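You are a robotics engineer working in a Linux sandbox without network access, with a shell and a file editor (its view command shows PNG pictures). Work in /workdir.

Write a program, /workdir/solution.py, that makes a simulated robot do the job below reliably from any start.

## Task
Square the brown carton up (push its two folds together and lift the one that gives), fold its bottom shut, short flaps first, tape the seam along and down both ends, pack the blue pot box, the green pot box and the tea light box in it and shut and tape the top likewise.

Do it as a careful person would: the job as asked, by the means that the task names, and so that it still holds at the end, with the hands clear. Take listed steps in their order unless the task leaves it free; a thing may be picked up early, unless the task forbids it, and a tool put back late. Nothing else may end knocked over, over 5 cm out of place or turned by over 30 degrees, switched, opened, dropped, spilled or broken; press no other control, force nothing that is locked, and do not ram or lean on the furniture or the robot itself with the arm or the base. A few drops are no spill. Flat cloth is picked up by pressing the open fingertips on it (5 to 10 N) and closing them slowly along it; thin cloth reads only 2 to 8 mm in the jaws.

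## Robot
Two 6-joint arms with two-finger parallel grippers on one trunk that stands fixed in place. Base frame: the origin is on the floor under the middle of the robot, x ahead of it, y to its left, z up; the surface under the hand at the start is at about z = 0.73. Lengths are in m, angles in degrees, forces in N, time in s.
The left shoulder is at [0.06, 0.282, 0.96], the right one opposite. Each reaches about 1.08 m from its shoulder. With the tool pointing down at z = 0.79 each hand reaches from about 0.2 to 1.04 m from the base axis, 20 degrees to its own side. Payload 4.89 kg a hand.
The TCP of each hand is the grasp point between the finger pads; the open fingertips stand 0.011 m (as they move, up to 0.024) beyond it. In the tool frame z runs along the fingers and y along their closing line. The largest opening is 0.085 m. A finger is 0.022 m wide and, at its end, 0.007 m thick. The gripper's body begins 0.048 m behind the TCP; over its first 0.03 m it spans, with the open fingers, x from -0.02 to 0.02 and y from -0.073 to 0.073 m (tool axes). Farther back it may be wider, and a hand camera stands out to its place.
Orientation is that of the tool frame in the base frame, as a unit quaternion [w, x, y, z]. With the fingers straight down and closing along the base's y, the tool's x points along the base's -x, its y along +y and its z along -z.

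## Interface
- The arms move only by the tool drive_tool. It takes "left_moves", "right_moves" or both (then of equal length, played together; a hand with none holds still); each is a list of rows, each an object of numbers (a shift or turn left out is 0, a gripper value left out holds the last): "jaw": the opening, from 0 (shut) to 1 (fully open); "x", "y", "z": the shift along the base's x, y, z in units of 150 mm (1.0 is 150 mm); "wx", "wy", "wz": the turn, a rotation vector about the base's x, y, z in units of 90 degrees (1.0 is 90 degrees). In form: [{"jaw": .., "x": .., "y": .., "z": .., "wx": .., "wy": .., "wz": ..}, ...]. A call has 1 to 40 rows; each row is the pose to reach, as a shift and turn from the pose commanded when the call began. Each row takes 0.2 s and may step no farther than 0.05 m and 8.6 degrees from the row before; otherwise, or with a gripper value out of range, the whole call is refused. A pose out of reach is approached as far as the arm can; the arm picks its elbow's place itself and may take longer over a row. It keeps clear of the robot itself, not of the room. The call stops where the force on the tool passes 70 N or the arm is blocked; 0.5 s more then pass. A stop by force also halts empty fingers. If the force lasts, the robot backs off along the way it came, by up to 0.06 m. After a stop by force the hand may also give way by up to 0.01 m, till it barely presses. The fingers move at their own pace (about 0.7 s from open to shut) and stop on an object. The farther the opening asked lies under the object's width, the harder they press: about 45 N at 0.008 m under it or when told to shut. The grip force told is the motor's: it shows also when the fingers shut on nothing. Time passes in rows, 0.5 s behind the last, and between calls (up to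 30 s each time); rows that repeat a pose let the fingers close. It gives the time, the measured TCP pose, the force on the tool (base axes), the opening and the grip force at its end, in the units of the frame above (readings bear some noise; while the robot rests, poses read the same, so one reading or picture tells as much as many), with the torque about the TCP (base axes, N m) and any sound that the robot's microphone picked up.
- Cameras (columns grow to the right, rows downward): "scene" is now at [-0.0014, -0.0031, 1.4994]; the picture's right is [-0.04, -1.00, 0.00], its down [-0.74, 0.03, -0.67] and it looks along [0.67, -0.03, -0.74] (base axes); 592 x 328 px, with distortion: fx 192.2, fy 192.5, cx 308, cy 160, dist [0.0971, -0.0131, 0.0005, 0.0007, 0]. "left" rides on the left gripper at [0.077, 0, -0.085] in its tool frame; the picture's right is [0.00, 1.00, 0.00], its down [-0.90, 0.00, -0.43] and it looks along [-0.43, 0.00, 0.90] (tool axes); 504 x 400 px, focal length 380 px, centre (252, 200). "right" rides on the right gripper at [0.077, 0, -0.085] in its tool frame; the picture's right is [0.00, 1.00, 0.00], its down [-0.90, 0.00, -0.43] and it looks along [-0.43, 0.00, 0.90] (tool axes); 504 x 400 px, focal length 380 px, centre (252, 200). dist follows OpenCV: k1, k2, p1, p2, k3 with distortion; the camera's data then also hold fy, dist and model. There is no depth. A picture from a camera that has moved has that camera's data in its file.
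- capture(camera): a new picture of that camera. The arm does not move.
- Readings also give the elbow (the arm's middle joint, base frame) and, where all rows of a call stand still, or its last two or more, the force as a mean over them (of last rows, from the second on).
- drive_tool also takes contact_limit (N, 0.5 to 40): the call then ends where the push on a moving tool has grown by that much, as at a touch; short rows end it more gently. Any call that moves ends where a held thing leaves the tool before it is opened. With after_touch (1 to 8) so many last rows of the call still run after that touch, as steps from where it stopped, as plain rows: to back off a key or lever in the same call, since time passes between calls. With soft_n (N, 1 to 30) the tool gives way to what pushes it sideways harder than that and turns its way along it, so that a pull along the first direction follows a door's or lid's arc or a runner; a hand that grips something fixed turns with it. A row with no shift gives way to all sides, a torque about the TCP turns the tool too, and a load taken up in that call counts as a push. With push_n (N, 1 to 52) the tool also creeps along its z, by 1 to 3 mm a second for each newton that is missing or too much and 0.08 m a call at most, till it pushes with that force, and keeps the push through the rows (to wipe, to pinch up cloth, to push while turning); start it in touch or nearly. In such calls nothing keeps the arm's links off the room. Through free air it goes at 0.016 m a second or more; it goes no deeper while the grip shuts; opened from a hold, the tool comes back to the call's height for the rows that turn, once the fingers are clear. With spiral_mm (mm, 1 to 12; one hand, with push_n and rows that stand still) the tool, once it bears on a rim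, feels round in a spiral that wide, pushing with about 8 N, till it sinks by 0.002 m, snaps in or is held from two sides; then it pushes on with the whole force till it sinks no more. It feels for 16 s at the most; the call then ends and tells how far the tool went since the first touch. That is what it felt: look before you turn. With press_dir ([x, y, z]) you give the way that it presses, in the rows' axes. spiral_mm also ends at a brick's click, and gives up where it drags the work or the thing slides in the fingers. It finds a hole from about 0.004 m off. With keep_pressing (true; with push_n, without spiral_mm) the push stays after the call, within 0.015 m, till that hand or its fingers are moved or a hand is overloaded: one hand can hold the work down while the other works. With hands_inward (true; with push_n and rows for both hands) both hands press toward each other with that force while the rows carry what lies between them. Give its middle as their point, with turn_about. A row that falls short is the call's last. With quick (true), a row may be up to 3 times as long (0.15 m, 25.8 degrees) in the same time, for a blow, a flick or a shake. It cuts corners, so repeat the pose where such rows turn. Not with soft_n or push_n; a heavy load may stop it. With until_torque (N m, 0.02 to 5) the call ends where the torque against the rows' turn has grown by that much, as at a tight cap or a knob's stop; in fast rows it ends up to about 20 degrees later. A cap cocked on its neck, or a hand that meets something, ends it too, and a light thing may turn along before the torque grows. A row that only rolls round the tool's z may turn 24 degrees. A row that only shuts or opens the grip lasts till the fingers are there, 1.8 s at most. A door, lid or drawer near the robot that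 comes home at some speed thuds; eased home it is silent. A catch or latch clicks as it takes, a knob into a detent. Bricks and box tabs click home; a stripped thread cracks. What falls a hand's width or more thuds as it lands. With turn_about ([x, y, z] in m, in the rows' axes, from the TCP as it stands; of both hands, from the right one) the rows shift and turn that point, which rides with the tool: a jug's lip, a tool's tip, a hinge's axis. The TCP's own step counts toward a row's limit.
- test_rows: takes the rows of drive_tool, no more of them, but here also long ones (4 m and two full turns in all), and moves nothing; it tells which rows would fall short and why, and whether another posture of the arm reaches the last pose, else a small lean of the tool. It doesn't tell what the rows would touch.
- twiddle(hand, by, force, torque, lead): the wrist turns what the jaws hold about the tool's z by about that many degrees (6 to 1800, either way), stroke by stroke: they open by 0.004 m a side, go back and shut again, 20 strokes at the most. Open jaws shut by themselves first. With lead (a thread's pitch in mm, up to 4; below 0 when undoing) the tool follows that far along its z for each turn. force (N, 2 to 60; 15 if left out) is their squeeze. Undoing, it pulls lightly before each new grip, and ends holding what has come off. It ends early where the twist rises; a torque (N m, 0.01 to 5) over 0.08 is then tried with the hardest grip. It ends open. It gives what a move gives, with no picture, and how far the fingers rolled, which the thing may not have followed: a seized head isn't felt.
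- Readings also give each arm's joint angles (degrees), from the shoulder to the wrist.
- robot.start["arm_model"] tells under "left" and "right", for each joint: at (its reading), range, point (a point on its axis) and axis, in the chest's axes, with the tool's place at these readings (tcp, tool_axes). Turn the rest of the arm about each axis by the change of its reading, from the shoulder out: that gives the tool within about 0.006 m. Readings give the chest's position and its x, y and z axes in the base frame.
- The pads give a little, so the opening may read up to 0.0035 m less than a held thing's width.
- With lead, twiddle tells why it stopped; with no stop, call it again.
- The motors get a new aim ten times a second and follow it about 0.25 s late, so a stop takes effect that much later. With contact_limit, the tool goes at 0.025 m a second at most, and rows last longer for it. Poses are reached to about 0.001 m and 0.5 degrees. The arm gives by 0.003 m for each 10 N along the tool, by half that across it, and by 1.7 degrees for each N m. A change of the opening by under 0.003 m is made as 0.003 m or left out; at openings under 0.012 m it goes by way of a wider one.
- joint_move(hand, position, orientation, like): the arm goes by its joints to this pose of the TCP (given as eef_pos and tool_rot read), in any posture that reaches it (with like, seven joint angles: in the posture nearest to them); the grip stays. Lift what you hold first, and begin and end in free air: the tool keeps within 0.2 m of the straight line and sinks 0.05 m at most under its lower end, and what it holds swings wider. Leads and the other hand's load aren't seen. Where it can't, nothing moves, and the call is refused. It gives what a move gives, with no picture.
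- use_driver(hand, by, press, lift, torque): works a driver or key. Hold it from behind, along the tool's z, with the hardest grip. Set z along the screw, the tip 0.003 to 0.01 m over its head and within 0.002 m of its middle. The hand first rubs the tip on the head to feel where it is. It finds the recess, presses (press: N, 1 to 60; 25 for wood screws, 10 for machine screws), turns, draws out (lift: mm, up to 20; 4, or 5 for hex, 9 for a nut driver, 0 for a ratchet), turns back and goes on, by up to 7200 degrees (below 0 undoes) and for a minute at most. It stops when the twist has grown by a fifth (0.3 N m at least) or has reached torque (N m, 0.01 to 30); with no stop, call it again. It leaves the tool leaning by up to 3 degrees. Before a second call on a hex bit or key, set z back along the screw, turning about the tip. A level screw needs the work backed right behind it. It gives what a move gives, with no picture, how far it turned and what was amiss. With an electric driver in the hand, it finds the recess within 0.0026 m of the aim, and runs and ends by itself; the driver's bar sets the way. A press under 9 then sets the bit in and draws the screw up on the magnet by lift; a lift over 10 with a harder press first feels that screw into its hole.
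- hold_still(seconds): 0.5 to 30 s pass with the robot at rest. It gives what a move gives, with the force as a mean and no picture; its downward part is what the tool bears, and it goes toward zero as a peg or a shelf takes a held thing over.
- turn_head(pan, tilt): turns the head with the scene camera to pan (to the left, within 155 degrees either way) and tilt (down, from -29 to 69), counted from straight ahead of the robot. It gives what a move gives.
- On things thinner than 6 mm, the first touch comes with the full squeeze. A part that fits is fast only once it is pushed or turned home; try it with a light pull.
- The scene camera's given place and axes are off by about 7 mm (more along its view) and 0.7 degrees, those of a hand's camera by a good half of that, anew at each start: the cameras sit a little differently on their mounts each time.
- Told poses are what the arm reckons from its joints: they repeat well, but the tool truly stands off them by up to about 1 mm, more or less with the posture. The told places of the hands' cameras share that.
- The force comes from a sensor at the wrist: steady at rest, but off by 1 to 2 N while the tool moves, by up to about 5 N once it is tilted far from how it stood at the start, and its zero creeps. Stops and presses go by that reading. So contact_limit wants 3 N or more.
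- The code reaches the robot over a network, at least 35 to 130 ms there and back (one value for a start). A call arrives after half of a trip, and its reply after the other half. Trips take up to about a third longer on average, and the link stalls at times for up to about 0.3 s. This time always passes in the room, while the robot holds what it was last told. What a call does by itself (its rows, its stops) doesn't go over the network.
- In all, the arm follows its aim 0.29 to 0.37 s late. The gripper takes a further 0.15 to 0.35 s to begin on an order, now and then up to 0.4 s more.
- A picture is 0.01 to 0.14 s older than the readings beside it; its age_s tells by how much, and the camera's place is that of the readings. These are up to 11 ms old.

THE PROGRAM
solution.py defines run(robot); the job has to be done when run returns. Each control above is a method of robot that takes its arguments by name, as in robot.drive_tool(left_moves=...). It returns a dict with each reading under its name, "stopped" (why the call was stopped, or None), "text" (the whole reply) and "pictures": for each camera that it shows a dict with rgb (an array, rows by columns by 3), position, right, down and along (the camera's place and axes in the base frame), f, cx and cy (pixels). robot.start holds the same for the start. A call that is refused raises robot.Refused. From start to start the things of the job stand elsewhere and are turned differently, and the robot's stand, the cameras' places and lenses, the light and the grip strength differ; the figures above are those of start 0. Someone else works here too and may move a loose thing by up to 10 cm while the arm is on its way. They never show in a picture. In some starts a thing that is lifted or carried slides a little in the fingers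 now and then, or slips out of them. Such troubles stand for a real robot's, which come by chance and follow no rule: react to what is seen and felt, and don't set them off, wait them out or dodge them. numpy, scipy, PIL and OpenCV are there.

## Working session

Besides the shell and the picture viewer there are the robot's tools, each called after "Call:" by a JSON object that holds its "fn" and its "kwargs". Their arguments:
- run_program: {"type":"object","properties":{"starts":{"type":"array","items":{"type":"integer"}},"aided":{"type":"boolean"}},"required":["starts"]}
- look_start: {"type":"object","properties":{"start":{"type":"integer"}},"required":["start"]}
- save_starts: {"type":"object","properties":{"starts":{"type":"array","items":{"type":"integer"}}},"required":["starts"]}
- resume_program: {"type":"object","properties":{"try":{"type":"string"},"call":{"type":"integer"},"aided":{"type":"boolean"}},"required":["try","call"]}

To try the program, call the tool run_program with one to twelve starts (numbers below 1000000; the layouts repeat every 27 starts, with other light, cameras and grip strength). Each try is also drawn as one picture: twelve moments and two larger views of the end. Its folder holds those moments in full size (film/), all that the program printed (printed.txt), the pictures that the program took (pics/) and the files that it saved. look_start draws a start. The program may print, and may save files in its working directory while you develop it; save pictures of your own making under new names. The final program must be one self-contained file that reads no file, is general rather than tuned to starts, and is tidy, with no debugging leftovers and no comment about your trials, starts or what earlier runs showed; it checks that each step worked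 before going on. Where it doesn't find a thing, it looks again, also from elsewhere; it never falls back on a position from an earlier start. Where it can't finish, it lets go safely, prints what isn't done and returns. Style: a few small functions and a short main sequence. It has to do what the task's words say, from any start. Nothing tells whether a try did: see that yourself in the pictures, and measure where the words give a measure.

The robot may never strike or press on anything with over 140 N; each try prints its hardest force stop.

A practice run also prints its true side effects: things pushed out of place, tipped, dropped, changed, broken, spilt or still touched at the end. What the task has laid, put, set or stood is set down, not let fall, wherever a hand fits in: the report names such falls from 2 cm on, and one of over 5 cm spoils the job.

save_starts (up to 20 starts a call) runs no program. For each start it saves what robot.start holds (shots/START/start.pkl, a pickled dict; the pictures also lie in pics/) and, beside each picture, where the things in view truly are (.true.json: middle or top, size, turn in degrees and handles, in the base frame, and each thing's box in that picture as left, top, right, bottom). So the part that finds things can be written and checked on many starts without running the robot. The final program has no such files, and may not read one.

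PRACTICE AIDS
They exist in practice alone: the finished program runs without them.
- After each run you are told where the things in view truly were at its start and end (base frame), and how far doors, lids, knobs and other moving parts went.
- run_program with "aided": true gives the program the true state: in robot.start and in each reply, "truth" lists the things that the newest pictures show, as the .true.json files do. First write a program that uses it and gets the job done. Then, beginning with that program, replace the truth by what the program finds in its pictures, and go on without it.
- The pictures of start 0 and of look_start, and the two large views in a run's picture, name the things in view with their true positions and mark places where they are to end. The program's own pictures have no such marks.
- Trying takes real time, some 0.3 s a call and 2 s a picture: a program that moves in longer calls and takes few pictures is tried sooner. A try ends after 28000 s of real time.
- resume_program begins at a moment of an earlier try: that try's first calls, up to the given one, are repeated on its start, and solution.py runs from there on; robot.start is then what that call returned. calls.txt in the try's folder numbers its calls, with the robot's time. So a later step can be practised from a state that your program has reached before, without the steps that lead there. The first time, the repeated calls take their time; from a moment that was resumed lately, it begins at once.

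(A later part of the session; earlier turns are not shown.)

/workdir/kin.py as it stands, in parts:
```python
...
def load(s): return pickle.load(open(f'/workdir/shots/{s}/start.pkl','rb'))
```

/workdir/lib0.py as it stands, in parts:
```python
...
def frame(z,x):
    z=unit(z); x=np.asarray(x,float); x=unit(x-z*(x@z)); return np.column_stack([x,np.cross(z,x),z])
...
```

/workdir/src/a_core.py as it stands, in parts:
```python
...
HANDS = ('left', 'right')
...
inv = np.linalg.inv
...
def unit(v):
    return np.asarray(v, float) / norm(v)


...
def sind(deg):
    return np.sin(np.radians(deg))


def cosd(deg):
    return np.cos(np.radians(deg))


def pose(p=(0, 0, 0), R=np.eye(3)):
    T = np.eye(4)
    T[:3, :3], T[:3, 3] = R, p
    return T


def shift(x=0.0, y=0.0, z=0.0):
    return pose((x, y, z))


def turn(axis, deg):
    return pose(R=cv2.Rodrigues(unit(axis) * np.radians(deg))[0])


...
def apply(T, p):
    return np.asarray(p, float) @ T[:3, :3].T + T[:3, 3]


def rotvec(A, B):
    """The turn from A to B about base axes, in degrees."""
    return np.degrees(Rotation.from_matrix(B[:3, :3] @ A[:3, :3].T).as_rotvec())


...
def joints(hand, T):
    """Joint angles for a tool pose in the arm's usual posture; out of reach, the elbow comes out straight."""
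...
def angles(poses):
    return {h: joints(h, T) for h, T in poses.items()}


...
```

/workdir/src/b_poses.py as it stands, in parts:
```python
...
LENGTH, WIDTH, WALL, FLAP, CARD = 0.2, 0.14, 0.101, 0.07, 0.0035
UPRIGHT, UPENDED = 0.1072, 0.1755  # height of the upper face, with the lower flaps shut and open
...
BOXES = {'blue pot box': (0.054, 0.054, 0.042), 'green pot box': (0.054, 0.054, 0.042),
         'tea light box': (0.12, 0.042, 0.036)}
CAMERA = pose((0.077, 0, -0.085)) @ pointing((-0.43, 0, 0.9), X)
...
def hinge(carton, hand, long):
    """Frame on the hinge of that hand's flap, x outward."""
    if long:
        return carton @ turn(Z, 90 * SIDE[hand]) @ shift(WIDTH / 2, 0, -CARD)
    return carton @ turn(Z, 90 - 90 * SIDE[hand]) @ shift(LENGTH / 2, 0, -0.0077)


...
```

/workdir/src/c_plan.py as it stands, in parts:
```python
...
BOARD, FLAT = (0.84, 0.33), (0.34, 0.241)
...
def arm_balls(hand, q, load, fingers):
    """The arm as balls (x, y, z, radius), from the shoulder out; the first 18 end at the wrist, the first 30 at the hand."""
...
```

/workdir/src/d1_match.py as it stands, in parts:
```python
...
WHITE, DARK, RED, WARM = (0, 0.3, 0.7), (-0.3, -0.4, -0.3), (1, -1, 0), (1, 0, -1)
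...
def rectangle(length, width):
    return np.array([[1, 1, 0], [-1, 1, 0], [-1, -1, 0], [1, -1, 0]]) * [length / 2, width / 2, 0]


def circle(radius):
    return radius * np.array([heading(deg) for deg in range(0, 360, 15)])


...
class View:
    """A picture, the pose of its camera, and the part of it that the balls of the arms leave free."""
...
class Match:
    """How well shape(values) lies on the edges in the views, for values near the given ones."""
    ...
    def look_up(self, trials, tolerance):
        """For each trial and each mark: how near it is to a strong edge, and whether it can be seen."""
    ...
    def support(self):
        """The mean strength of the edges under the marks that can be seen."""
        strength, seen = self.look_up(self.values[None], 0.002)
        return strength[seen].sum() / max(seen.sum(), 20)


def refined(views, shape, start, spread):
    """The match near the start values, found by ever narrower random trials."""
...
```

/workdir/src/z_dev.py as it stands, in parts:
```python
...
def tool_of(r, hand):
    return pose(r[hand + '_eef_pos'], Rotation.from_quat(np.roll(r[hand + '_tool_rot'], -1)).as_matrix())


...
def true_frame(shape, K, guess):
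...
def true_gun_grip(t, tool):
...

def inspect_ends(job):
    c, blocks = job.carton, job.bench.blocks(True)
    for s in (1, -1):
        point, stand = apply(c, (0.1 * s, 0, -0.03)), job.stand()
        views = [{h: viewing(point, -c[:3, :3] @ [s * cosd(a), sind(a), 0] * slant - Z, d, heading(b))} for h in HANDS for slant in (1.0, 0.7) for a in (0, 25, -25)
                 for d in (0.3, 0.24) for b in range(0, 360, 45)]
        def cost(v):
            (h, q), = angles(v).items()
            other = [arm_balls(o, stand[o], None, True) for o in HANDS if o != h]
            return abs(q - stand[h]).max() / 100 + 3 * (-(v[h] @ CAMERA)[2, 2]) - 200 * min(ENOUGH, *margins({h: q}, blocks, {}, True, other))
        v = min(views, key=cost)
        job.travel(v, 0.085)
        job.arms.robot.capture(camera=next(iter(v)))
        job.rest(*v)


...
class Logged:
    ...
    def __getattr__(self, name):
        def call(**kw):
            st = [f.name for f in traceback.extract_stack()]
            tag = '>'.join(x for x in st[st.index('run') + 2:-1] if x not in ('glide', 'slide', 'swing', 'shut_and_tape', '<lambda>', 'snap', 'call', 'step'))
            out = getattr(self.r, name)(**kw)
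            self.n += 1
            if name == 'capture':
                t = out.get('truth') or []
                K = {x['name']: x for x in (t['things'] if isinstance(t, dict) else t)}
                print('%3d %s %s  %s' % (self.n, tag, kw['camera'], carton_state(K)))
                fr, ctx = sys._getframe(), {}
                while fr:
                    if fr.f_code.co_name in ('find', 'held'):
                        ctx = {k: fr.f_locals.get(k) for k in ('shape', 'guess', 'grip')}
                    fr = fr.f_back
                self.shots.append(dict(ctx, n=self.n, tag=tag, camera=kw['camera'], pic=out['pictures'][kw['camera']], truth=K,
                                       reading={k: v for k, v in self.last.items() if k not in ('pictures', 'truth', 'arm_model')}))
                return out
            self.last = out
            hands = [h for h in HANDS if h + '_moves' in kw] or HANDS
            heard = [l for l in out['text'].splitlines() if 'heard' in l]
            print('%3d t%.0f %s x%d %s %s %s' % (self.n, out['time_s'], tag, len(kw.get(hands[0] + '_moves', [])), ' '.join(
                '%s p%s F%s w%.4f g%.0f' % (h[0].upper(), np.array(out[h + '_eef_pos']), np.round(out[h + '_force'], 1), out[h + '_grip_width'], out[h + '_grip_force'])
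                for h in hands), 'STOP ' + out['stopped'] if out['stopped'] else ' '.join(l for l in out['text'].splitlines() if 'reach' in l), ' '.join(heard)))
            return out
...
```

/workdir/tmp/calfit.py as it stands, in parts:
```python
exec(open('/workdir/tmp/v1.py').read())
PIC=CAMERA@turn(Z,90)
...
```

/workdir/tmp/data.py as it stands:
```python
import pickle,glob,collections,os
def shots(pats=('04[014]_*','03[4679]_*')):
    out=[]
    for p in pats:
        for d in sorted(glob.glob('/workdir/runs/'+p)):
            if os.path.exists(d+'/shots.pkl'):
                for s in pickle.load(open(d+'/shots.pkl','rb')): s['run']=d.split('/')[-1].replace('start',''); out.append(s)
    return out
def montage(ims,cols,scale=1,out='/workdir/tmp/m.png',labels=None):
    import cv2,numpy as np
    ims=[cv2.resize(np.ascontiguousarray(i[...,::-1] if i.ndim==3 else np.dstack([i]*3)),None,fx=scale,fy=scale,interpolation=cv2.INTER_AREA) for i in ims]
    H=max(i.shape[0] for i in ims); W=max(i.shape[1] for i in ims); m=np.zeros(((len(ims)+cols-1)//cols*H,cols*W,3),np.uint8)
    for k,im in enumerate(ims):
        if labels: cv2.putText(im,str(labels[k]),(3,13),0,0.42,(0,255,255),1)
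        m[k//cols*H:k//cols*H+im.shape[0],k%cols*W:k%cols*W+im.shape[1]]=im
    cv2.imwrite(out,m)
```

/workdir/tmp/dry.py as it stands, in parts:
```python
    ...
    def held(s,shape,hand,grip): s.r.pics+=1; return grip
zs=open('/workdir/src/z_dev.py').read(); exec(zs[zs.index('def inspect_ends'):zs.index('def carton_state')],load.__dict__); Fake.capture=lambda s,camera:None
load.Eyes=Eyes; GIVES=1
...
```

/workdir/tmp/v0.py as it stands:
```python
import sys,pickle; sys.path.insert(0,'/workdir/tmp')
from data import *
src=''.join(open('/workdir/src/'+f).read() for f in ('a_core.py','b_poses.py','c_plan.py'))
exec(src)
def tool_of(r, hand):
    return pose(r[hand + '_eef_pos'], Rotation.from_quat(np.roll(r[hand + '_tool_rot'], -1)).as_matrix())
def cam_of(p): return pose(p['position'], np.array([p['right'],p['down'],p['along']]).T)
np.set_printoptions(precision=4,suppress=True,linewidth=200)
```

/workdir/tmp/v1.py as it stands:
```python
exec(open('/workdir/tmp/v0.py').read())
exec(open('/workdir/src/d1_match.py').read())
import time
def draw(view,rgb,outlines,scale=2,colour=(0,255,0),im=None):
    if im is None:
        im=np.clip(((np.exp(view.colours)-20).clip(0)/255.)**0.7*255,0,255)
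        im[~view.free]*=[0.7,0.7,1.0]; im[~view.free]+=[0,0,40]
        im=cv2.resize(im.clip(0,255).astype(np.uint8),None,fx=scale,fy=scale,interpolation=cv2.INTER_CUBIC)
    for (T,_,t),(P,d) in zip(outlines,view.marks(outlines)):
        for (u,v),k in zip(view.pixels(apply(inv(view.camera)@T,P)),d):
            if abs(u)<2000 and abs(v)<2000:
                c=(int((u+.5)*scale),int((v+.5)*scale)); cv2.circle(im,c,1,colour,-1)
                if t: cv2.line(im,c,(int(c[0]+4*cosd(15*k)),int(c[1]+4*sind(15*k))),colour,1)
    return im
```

View /workdir/tmp/m.png

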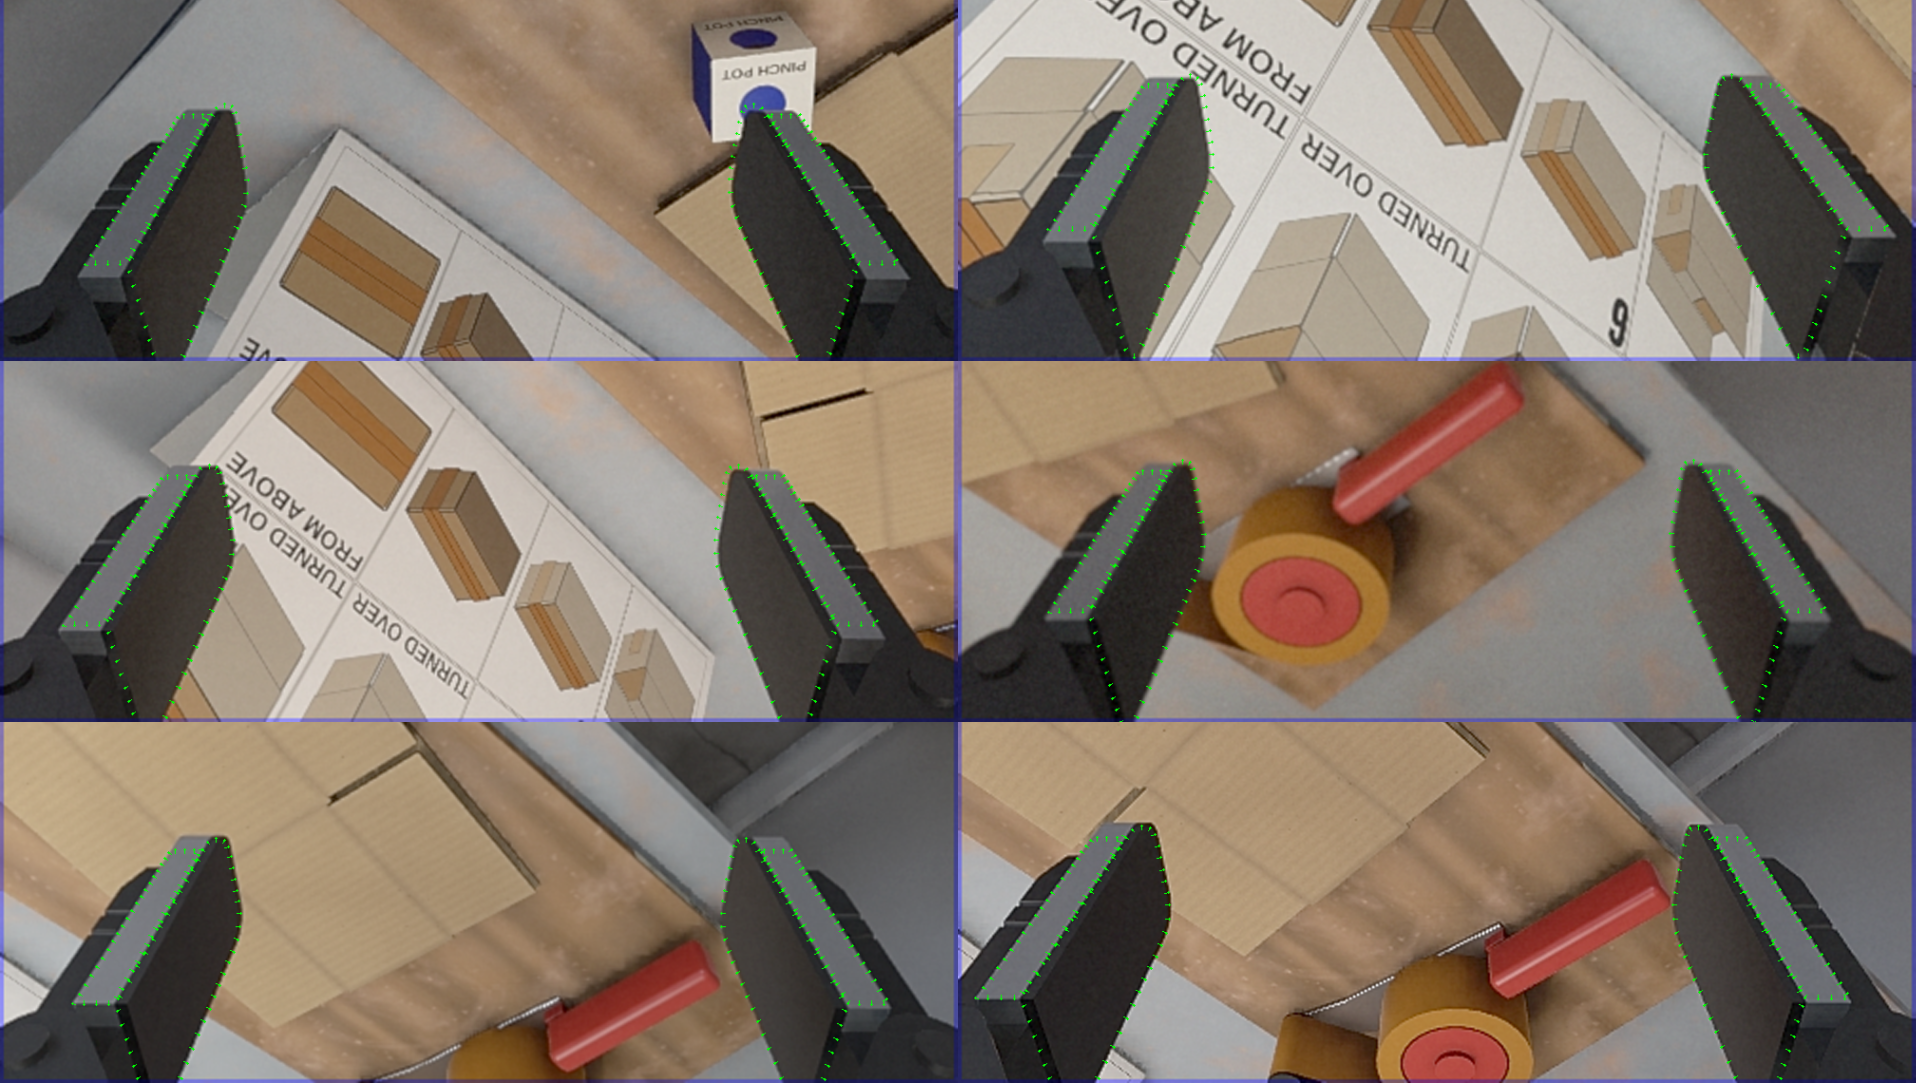

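```bash
cd /workdir; cat > src/d2_eyes.py <<'E'


# ---------------------------------------------------------------- how the things look

PICTURE = CAMERA @ turn(Z, 90)  # a hand camera's right, down and along in the tool frame
BOARD_TOP = 0.742
G = dict(hx0=-0.153, hx1=-0.027, hy=-0.018, hw=0.02, hh=0.046, hz=0.029, hr=0.005, rx=0.032, ry=0.01, rr=0.053, rz1=0.053, rz0=0.005, hub=0.036, hubz=0.053,
         ll=0.42, lh=0.297, ly=0.0, lz=0.0, fl=0.34, fw=0.241, fz=0.011, ffl=0.335, fww=0.101, sx=0.03, sw=0.005,
         wl=0.2, ws=0.14, kl=0.198, ks=0.136, al=0.07, as_=0.07, bl=0.0718, bs=0.076, hl=0.1, hs=0.092, pot=0.0, boxz=0.0, tw=0.048)


def block(size, rounding=0.0):
    corners = np.array(list(itertools.product((-1, 1), repeat=3)))
    bulges = rounding * np.array([unit(v) for v in itertools.product((0, 1), repeat=3) if any(v)])
    return (corners[:, None] * (np.array(size) / 2 - rounding + bulges)).reshape(-1, 3)


def fingers_shape(frame):
    """The open fingers: the light side of each, and its dark pad with the rounded end."""
    pad = [(s * (0.0059 + 0.0051 * cosd(a)), 0.0046 + 0.0051 * sind(a)) for s in (-1, 1) for a in (0, 30, 60, 90)] + [(-0.011, -0.027), (0.011, -0.027)]
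    return ([(frame @ shift(0.011, s * 0.0467, -0.01) @ turn(Y, 90), rectangle(0.034, 0.0051), WHITE) for s in (-1, 1)]
            + [(frame, np.array([(x, s * y, z) for x, z in pad for y in (0.0425, 0.0441)]), DARK) for s in (-1, 1)])


def board_shape(frame):
    return [(frame @ shift(z=-0.006), block((*BOARD, 0.012)), WARM)]


def leaflet_shape(frame):
    return [(frame @ turn(X, 26.8 + 90) @ shift(0, G['lz'], G['ly']), rectangle(G['ll'], G['lh']), WHITE)]


def gun_shape(frame):
    roll = frame @ shift(G['rx'], G['ry'])
    return [(frame @ shift((G['hx0'] + G['hx1']) / 2, G['hy'], G['hz']), block((G['hx1'] - G['hx0'], G['hw'], G['hh']), G['hr']), RED),
            (roll @ shift(z=G['hubz']), circle(G['hub']), RED), (roll @ shift(z=G['rz1']), circle(G['rr']), None)]


def box_shape(frame, name):
    length, width, height = BOXES[name]
    return [(frame @ shift(z=height + G['boxz']), rectangle(length + G['pot'], width + G['pot']), WHITE),
            (frame @ shift(z=height / 2), block(BOXES[name]), None)]


def flat_shape(frame):
    """The slits in the upper layer lie nearer to the fold that gives, which is at the frame's x."""
    top = frame @ shift(z=G['fz'])
    return ([(top, rectangle(G['ffl'], G['fw']), None), (top, rectangle(G['fl'], G['fww']), None)]
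            + [(top @ shift(G['sx'], s * (WALL + FLAP) / 2), rectangle(G['sw'], FLAP), DARK) for s in (-1, 1)])


def carton_shape(frame, shear, flaps, taped):
    """Walls and flaps. flaps tells how far those that show are folded inward, by hand and kind."""
    outlines = []
    for hand, long in itertools.product(HANDS, (True, False)):
        at = hinge(frame, hand, long) @ (shift(y=-WIDTH / 2 * sind(shear)) if long else turn(Z, -shear))
        width, flap, high = (G['wl'], G['kl'], G['hl']) if long else (G['ws'], G['ks'], G['hs'])
        plates = [(at @ shift(z=-high), high, width)]
        if frame[2, 3] > BOARD_TOP + UPRIGHT + FLAP / 2:
            low = G['bl'] if long else G['bs']
            plates.append((at @ shift(z=-high - low), low, flap))
        if (hand, long) in flaps:
            plates.append((at @ turn(Y, -flaps[hand, long]), G['al'] if long else G['as_'], flap))
        outlines += [(foot @ shift(x, 0, tall / 2) @ turn(Y, 90), rectangle(tall, wide), None) for foot, tall, wide in plates for x in (0, CARD)]
    return outlines + [(frame @ shift(z=0.001), rectangle(LENGTH + 2 * CARD, G['tw']), WARM)] * taped


def shape_of(name, frame, shear=0.0, left=0.0, right=0.0):
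    if name in BOXES:
        return box_shape(frame, name)
    plain = {'board': board_shape, 'leaflet': leaflet_shape, 'tape gun': gun_shape, 'flat carton': flat_shape}
    if name in plain:
        return plain[name](frame)
    state = name.split()[0]
    folded = 90 if state in ('shut', 'taped') else -47 if 'spread' in name else 0
    flaps = {('left', True): folded + left, ('right', True): folded + right}
    if state == 'open':
        flaps.update({(hand, False): 0 for hand in HANDS})
    return carton_shape(frame, shear, flaps, state == 'taped')


def spread_of(name):
    """How unsure a guess is: x, y, yaw, and for the carton its shear and its long flaps' angles."""
    more = [] if 'carton' not in name or 'flat' in name else [6 if name == 'open carton' else 1, *[6 if 'spread' in name else 2] * 2]
    return np.array([0.005, 0.005, 3, *more])


def moved(frame, values):
    return frame @ shift(*values[:2]) @ turn(Z, values[2])


def finger_balls(tool, opening):
    tip = 0.011 + 0.013 * np.sqrt(max(0, 1 - opening / 0.085))
    chain = np.array([(0, opening / 2 + 0.002, tip - 0.008, 0.013), (0, opening / 2 + 0.007, tip - 0.035, 0.016),
                      (0, opening / 2 + 0.02, tip - 0.047, 0.016), (0, 0.05, -0.055, 0.02)])
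    balls = np.vstack([np.linspace(a, b, 4) * [1, s, 1, 1] for a, b in zip(chain, chain[1:]) for s in (-1, 1)])
    return np.c_[apply(tool, balls[:, :3]), balls[:, 3]]
E
cat > tmp/v2.py <<'E'
exec(open('/workdir/tmp/v1.py').read())
exec(open('/workdir/src/d2_eyes.py').read())
z=open('/workdir/src/z_dev.py').read(); exec(z[z.index('def off'):z.index('def inspect_ends')])
import os
def calibrate(pics,six=True):
    vs=[View(p,PICTURE,np.zeros((0,4))) for p in pics]
    def F(v): return pose(PICTURE[:3,:3]@v[:3])@pose(R=Rotation.from_rotvec(np.radians(v[3:])).as_matrix())
    m=max((refined(vs,lambda v:fingers_shape(F(np.r_[v,0,0,0])),np.zeros(3),np.array([.003,.003,.005])) for _ in range(2)),key=lambda m:m.support())
    m2=refined(vs,lambda v:fingers_shape(F(v)),np.r_[m.values,0,0,0],np.array([.001,.001,.001,.25,.25,.25]))
    return F(np.r_[m.values,0,0,0]),F(m2.values),m.support(),m2.support()
MP='/workdir/tmp/mounts.pkl'
MOUNTS=pickle.load(open(MP,'rb')) if os.path.exists(MP) else {}
def mount(S,run,h,kind=1):
    if (run,h) not in MOUNTS:
        pics=[s['pic'] for s in S if s['run']==run and s['camera']==h and s['reading'][h+'_grip_width']>0.084][:2]
        MOUNTS[run,h]=calibrate(pics) if pics else (np.eye(4),np.eye(4),0,0); pickle.dump(MOUNTS,open(MP,'wb'))
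    return inv(PICTURE)@inv(MOUNTS[run,h][kind])@PICTURE if kind>=0 else np.eye(4)
def view_of(S,s,kind=1,held=False):
    r,c=s['reading'],s['camera']; balls=[]
    for h in HANDS:
        T=tool_of(r,h); balls.append(finger_balls(T,r[h+'_grip_width']))
        if h!=c: balls.append(arm_balls(h,joints(h,T),None,False))
    return View(s['pic'],cam_of(s['pic'])@(mount(S,s['run'],c,kind) if c!='scene' else np.eye(4)),np.vstack(balls))
def groups(S):
    out=[]
    for s in S:
        if s.get('shape') is None or s['shape'].startswith('dev'): continue
        if out and out[-1][-1]['run']==s['run'] and out[-1][-1]['n']==s['n']-1 and out[-1][-1]['tag']==s['tag']: out[-1].append(s)
        else: out.append([s])
    return out
def truth_of(g):
    K={}
    for s in g: K.update(s['truth'])
    return K
E
python3 - <<'E'
exec(open('/workdir/tmp/v2.py').read())
S=shots(['044_*'])
for run in sorted({s['run'] for s in S}):
    for h in HANDS:
        mount(S,run,h); a,b,s1,s2=MOUNTS[run,h]; print(run,h,(a[:3,3]*1000).round(1),(b[:3,3]*1000).round(1),rotvec(np.eye(4),b).round(2),round(s1,2),round(s2,2))
ims=[];L=[];seen=set()
for g in groups(S):
    s=g[0]
    if s['run']!='044_76' or s['guess'] is None or (s['shape'],s['tag']) in seen: continue
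    T=true_frame(s['shape'],truth_of(g),s['guess'])
    if T is None: continue
    seen.add((s['shape'],s['tag']))
    ims.append(draw(view_of(S,s),0,shape_of(s['shape'],T),scale=1.5));L.append(s['shape'])
print(L)
montage(ims[:6],3,0.85,labels=L)
pickle.dump(ims,open('tmp/ims.pkl','wb'))
E
```

```text
044_54 left [ 4.7 -2.4  1.4] [ 4.7 -2.4  1.4] [-0.07  0.02  0.11] 0.82 0.82
044_54 right [-4.7  0.2  3.4] [-4.2  0.3  4.5] [-0.06 -0.06  0.03] 0.78 0.74
044_55 left [-3.8 -3.2  2.1] [-3.7 -3.1  2. ] [0.08 0.07 0.15] 0.78 0.78
044_55 right [ 3.9 -2.2  3.8] [ 3.9 -2.2  3.8] [-0.06  0.07  0.03] 0.81 0.81
044_56 left [-2.2 -0.2 -0.8] [-2.2 -0.3 -0.7] [ 0.21  0.06 -0.07] 0.84 0.84
044_56 right [ 0.7 -0.6  1.3] [ 0.7 -0.5  1.4] [-0.14  0.1   0.12] 0.81 0.81
044_59 left [ 0.4 -0.9  1.4] [ 0.4 -0.9  1.4] [0.09 0.14 0.09] 0.78 0.78
044_59 right [-0.4  0.7 -8.2] [-0.4  0.6 -8. ] [ 0.17 -0.02 -0.24] 0.76 0.76
044_62 left [ 3.1 -3.4  3.7] [ 3.1 -3.4  4.1] [0.04 0.04 0.11] 0.78 0.78
044_62 right [-0.6  1.9 -1.2] [-0.6  1.9 -0.3] [-0.02  0.14 -0.02] 0.81 0.79
044_64 left [-2.1 -3.4  1.7] [-2.1 -3.3  1.5] [ 0.02 -0.07  0.1 ] 0.76 0.77
044_64 right [-1.7 -0.7  1.1] [-1.7 -0.7  1.1] [-0.03  0.04  0.04] 0.78 0.78
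044_71 left [ 5.2  4.6 -0.9] [5.3 4.6 0.1] [0.03 0.04 0.07] 0.83 0.8
044_71 right [-0.6  3.5  5.7] [-0.4  3.7  6.5] [-0.13  0.01  0.13] 0.79 0.77
044_76 left [-0.9 -0.7 -0.1] [-0.9 -0.7  0.4] [-0.01  0.18  0.15] 0.83 0.83
044_76 right [-0.4  4.1 -3.3] [-0.3  4.1 -3. ] [-0.07  0.2  -0.05] 0.83 0.83
044_79 left [-0.9 -2.9 -1.7] [-0.9 -2.9 -1.8] [ 0.15 -0.07  0.09] 0.79 0.8
044_79 right [-0.8 -1.1 -3.5] [-0.8 -1.1 -2.6] [-0.08  0.14 -0.08] 0.81 0.79
044_80 left [1.8 1.  0.4] [1.8 1.  0.4] [0.12 0.06 0.13] 0.82 0.82
044_80 right [ 2.1 -4.4 -3.3] [ 2.1 -4.2 -3.6] [-0.09 -0.01 -0.02] 0.75 0.76
['flat carton', 'tea light box', 'flat carton', 'open carton', 'open carton', 'half-shut carton', 'shut carton', 'tape gun', 'tape gun', 'taped carton', 'taped carton', 'open carton', 'open carton', 'blue pot box', 'green pot box', 'tea light box', 'open carton spread', 'open carton spread', 'half-shut carton spread', 'taped carton']
```

View /workdir/tmp/m.png

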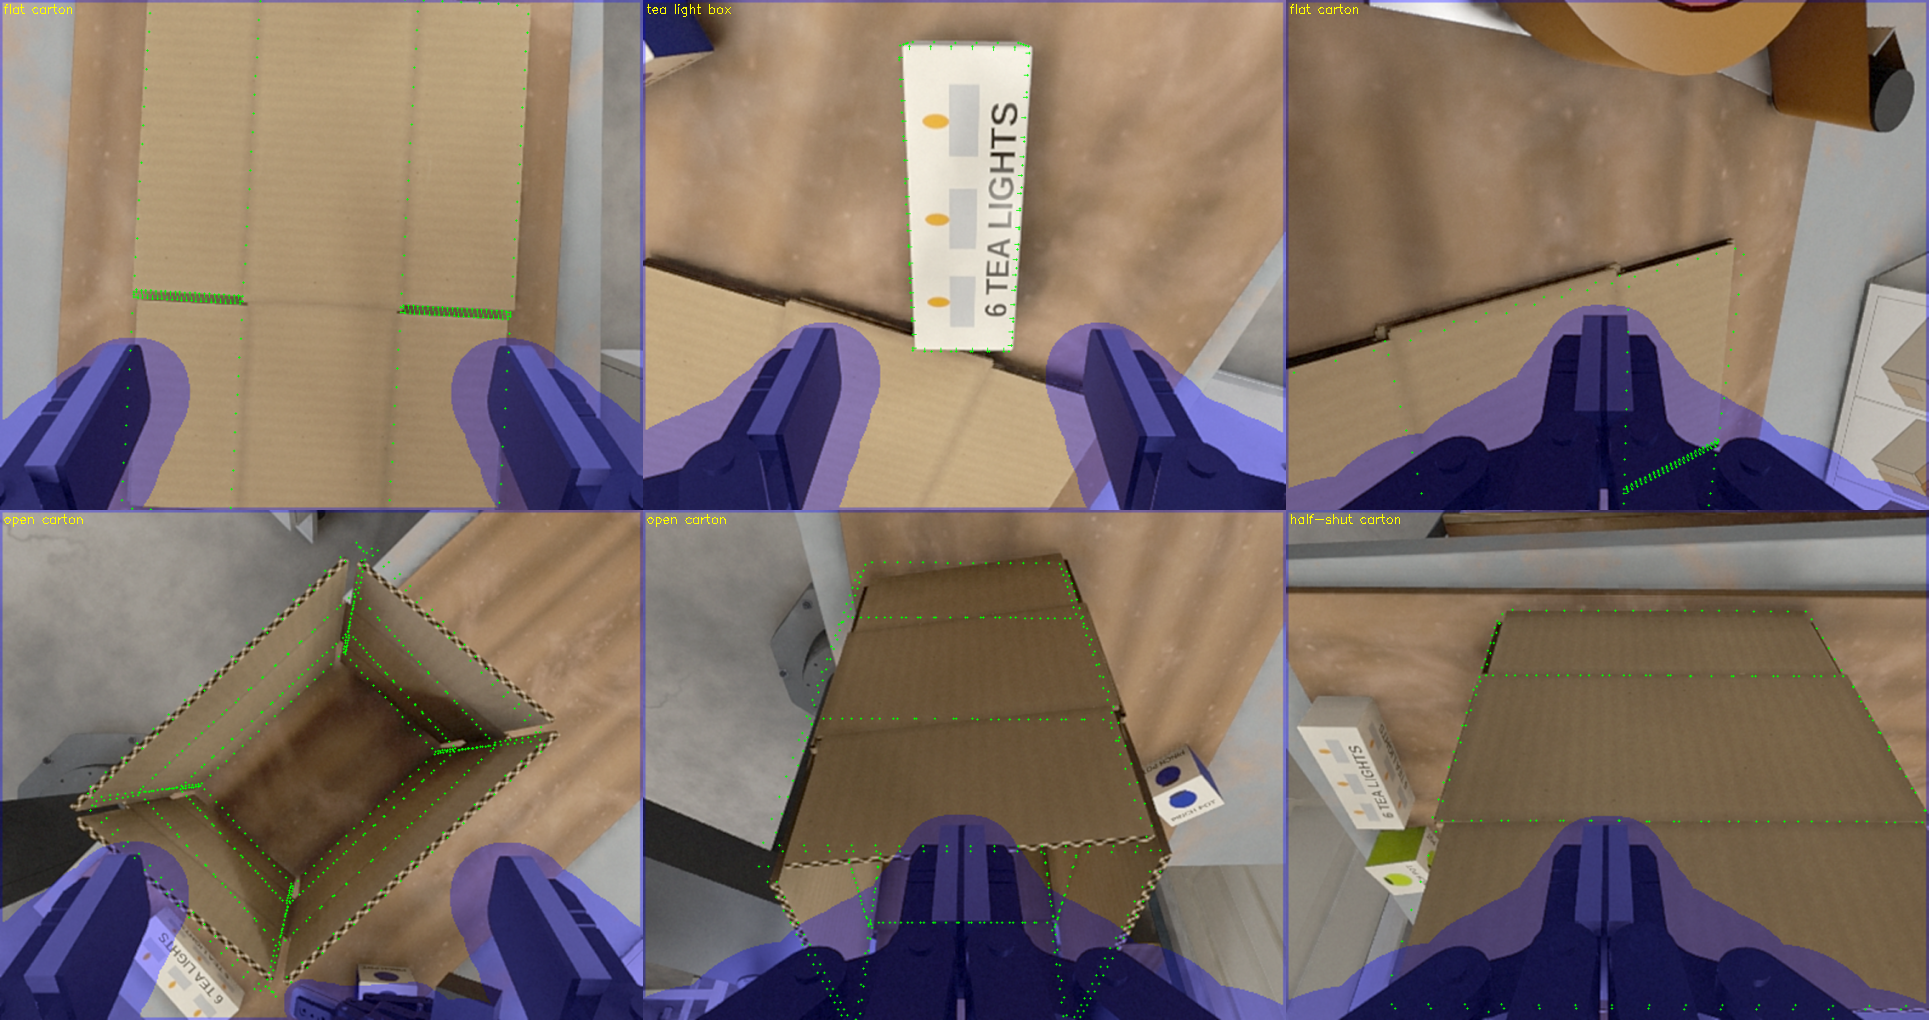

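```bash
cd /workdir; python3 - <<'E'
import sys,pickle; sys.path.insert(0,'tmp')
from data import *
ims=pickle.load(open('tmp/ims.pkl','rb'))
montage([ims[i] for i in (6,7,8,9,12,17)],3,0.85)
E
```

```text
(no output)
```

View /workdir/tmp/m.png

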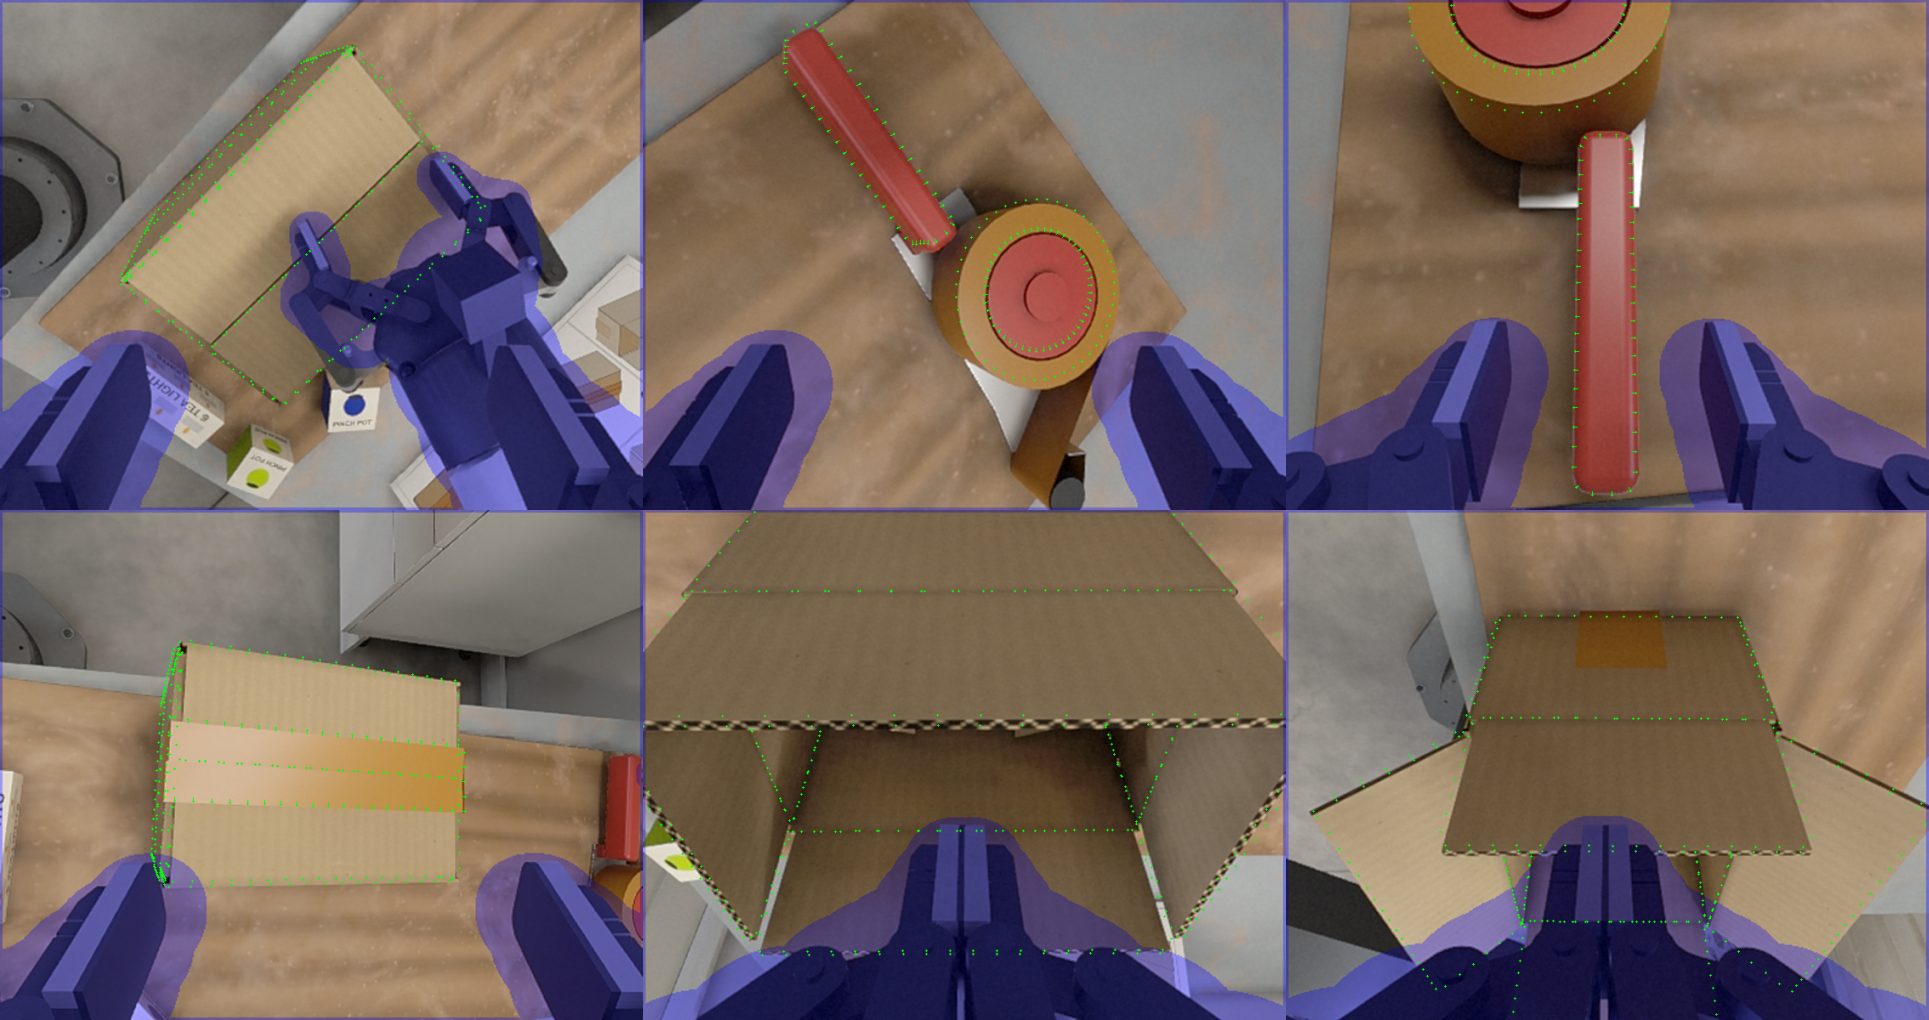

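```bash
cd /workdir; cat > tmp/geofit.py <<'E'
exec(open('/workdir/tmp/v2.py').read())
S=shots(['044_*']); kind=sys.argv[1]
sets={'gun':(lambda n:n=='tape gun',['hx0','hx1','hw','hh','hz','hr','rx','ry','rr','rz1','hub','hubz']),
 'box':(lambda n:n in BOXES,['pot','boxz']),
 'flat':(lambda n:n=='flat carton',['fl','fw','fz','ffl','fww','sx','sw']),
 'carton':(lambda n:'carton' in n and 'flat' not in n,['wl','ws','kl','ks','al','as_','bl','bs','hl','hs'])}
test,keys=sets[kind]; items=[]
gs=[g for g in groups(S) if test(g[0]['shape']) and g[0]['guess'] is not None]
if kind=='carton': gs=gs[::2]
for g in gs:
    s=g[0]; T=true_frame(s['shape'],truth_of(g),s['guess'])
    if T is None: continue
    items.append([s,T,[view_of(S,x,0) for x in g if x['camera']!='scene'],None])
if kind=='gun':
    for g in groups(S):
        s=g[0]
        if s['shape']=='tape gun' and s['guess'] is None and 'red tape gun' in s['truth']:
            tool=tool_of(s['reading'],'left'); items.append([s,tool@inv(true_gun_grip(s['truth']['red tape gun'],tool)),[view_of(S,s,0)],None])
def sh(it): return lambda v: shape_of(it[0]['shape'],moved(it[1],v),*v[3:])
for rnd in range(2):
    for it in items:
        sp=spread_of(it[0]['shape'])*1.0
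        if kind=='gun': sp=np.array([0.0005,0.0005,0.3])
        it[3]=refined(it[2],sh(it),np.zeros(len(sp)) if it[3] is None else it[3].values,sp)
        for v in it[2]:
            for k in list(v.maps):
                if k[1]!=1: del v.maps[k]
    V=np.array([it[3].values for it in items])*([1000,1000]+[1]*(len(sp)-2)); print(len(items),'mean',V.mean(0).round(2),'sd',V.std(0).round(2))
    def tot():
        r=[]
        for it in items:
            st,se=Match(it[2],lambda x:sh(it)(it[3].values),np.zeros(0)) if 0 else (None,None)
            m=Match(it[2],lambda x:sh(it)(it[3].values),np.zeros(1)); st,se=m.look_up(np.zeros((1,1)),0.0002); r.append(st[se].mean())
        return np.mean(r)
    cur=tot(); print(cur)
    for step in ((0.002,0.0007) if rnd==0 else (0.0005,)):
        for k in keys:
            for sg in (1,-1):
                while True:
                    G[k]+=sg*step; t=tot()
                    if t>cur: cur=t
                    else: G[k]-=sg*step; break
    print({k:round(G[k],4) for k in keys},cur)
E
sed -i 's/            st,se=Match(it\[2\].*if 0.*//' tmp/geofit.py
(python3 tmp/geofit.py gun | grep -v true > tmp/g1.txt 2>&1; python3 tmp/geofit.py box >> tmp/g1.txt 2>&1;  python3 tmp/geofit.py flat >> tmp/g1.txt 2>&1) & timeout 570 python3 tmp/geofit.py carton; wait; cat tmp/g1.txt
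```

```text
38 mean [-0.07  0.18 -0.05 -1.88 -1.11 -0.95] sd [1.29 1.6  0.57 3.01 3.57 3.69]
0.46569002
{'wl': 0.2014, 'ws': 0.14, 'kl': 0.1953, 'ks': 0.1353, 'al': 0.07, 'as_': 0.0707, 'bl': 0.0718, 'bs': 0.0753, 'hl': 0.1007, 'hs': 0.0927} 0.4751779
38 mean [-0.08  0.19 -0.05 -1.89 -1.46 -1.57] sd [1.23 1.64 0.58 3.04 3.74 4.11]
0.47856978
{'wl': 0.2014, 'ws': 0.14, 'kl': 0.1943, 'ks': 0.1348, 'al': 0.0705, 'as_': 0.0712, 'bl': 0.0703, 'bs': 0.0748, 'hl': 0.1007, 'hs': 0.0927} 0.48532224
44 mean [ 0.58 -0.06 -0.07] sd [0.29 0.29 0.17]
0.3287021
{'hx0': -0.153, 'hx1': -0.025, 'hw': 0.02, 'hh': 0.044, 'hz': 0.0297, 'hr': 0.005, 'rx': 0.0353, 'ry': 0.0087, 'rr': 0.0537, 'rz1': 0.0537, 'hub': 0.036, 'hubz': 0.053} 0.52819115
44 mean [ 0.6   0.07 -0.02] sd [0.42 0.52 0.22]
0.6001676
{'hx0': -0.153, 'hx1': -0.025, 'hw': 0.02, 'hh': 0.044, 'hz': 0.0297, 'hr': 0.005, 'rx': 0.0353, 'ry': 0.0087, 'rr': 0.0537, 'rz1': 0.0542, 'hub': 0.0365, 'hubz': 0.0535} 0.61761177
24 mean [-0.17 -0.29  0.1 ] sd [0.76 0.82 0.48]
0.81601995
{'pot': 0.0, 'boxz': 0.0} 0.81601995
24 mean [-0.16 -0.3   0.11] sd [0.78 0.82 0.49]
0.81579524
{'pot': 0.0, 'boxz': -0.0005} 0.8178837
18 mean [-0.39  0.41  0.33] sd [1.6  2.63 1.01]
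0.4458849
{'fl': 0.34, 'fw': 0.241, 'fz': 0.011, 'ffl': 0.337, 'fww': 0.1003, 'sx': 0.03, 'sw': 0.0057} 0.46293476
18 mean [-0.21  0.79  0.54] sd [1.88 2.24 1.16]
0.4748549
{'fl': 0.34, 'fw': 0.241, 'fz': 0.011, 'ffl': 0.337, 'fww': 0.1003, 'sx': 0.03, 'sw': 0.0057} 0.4748549
```

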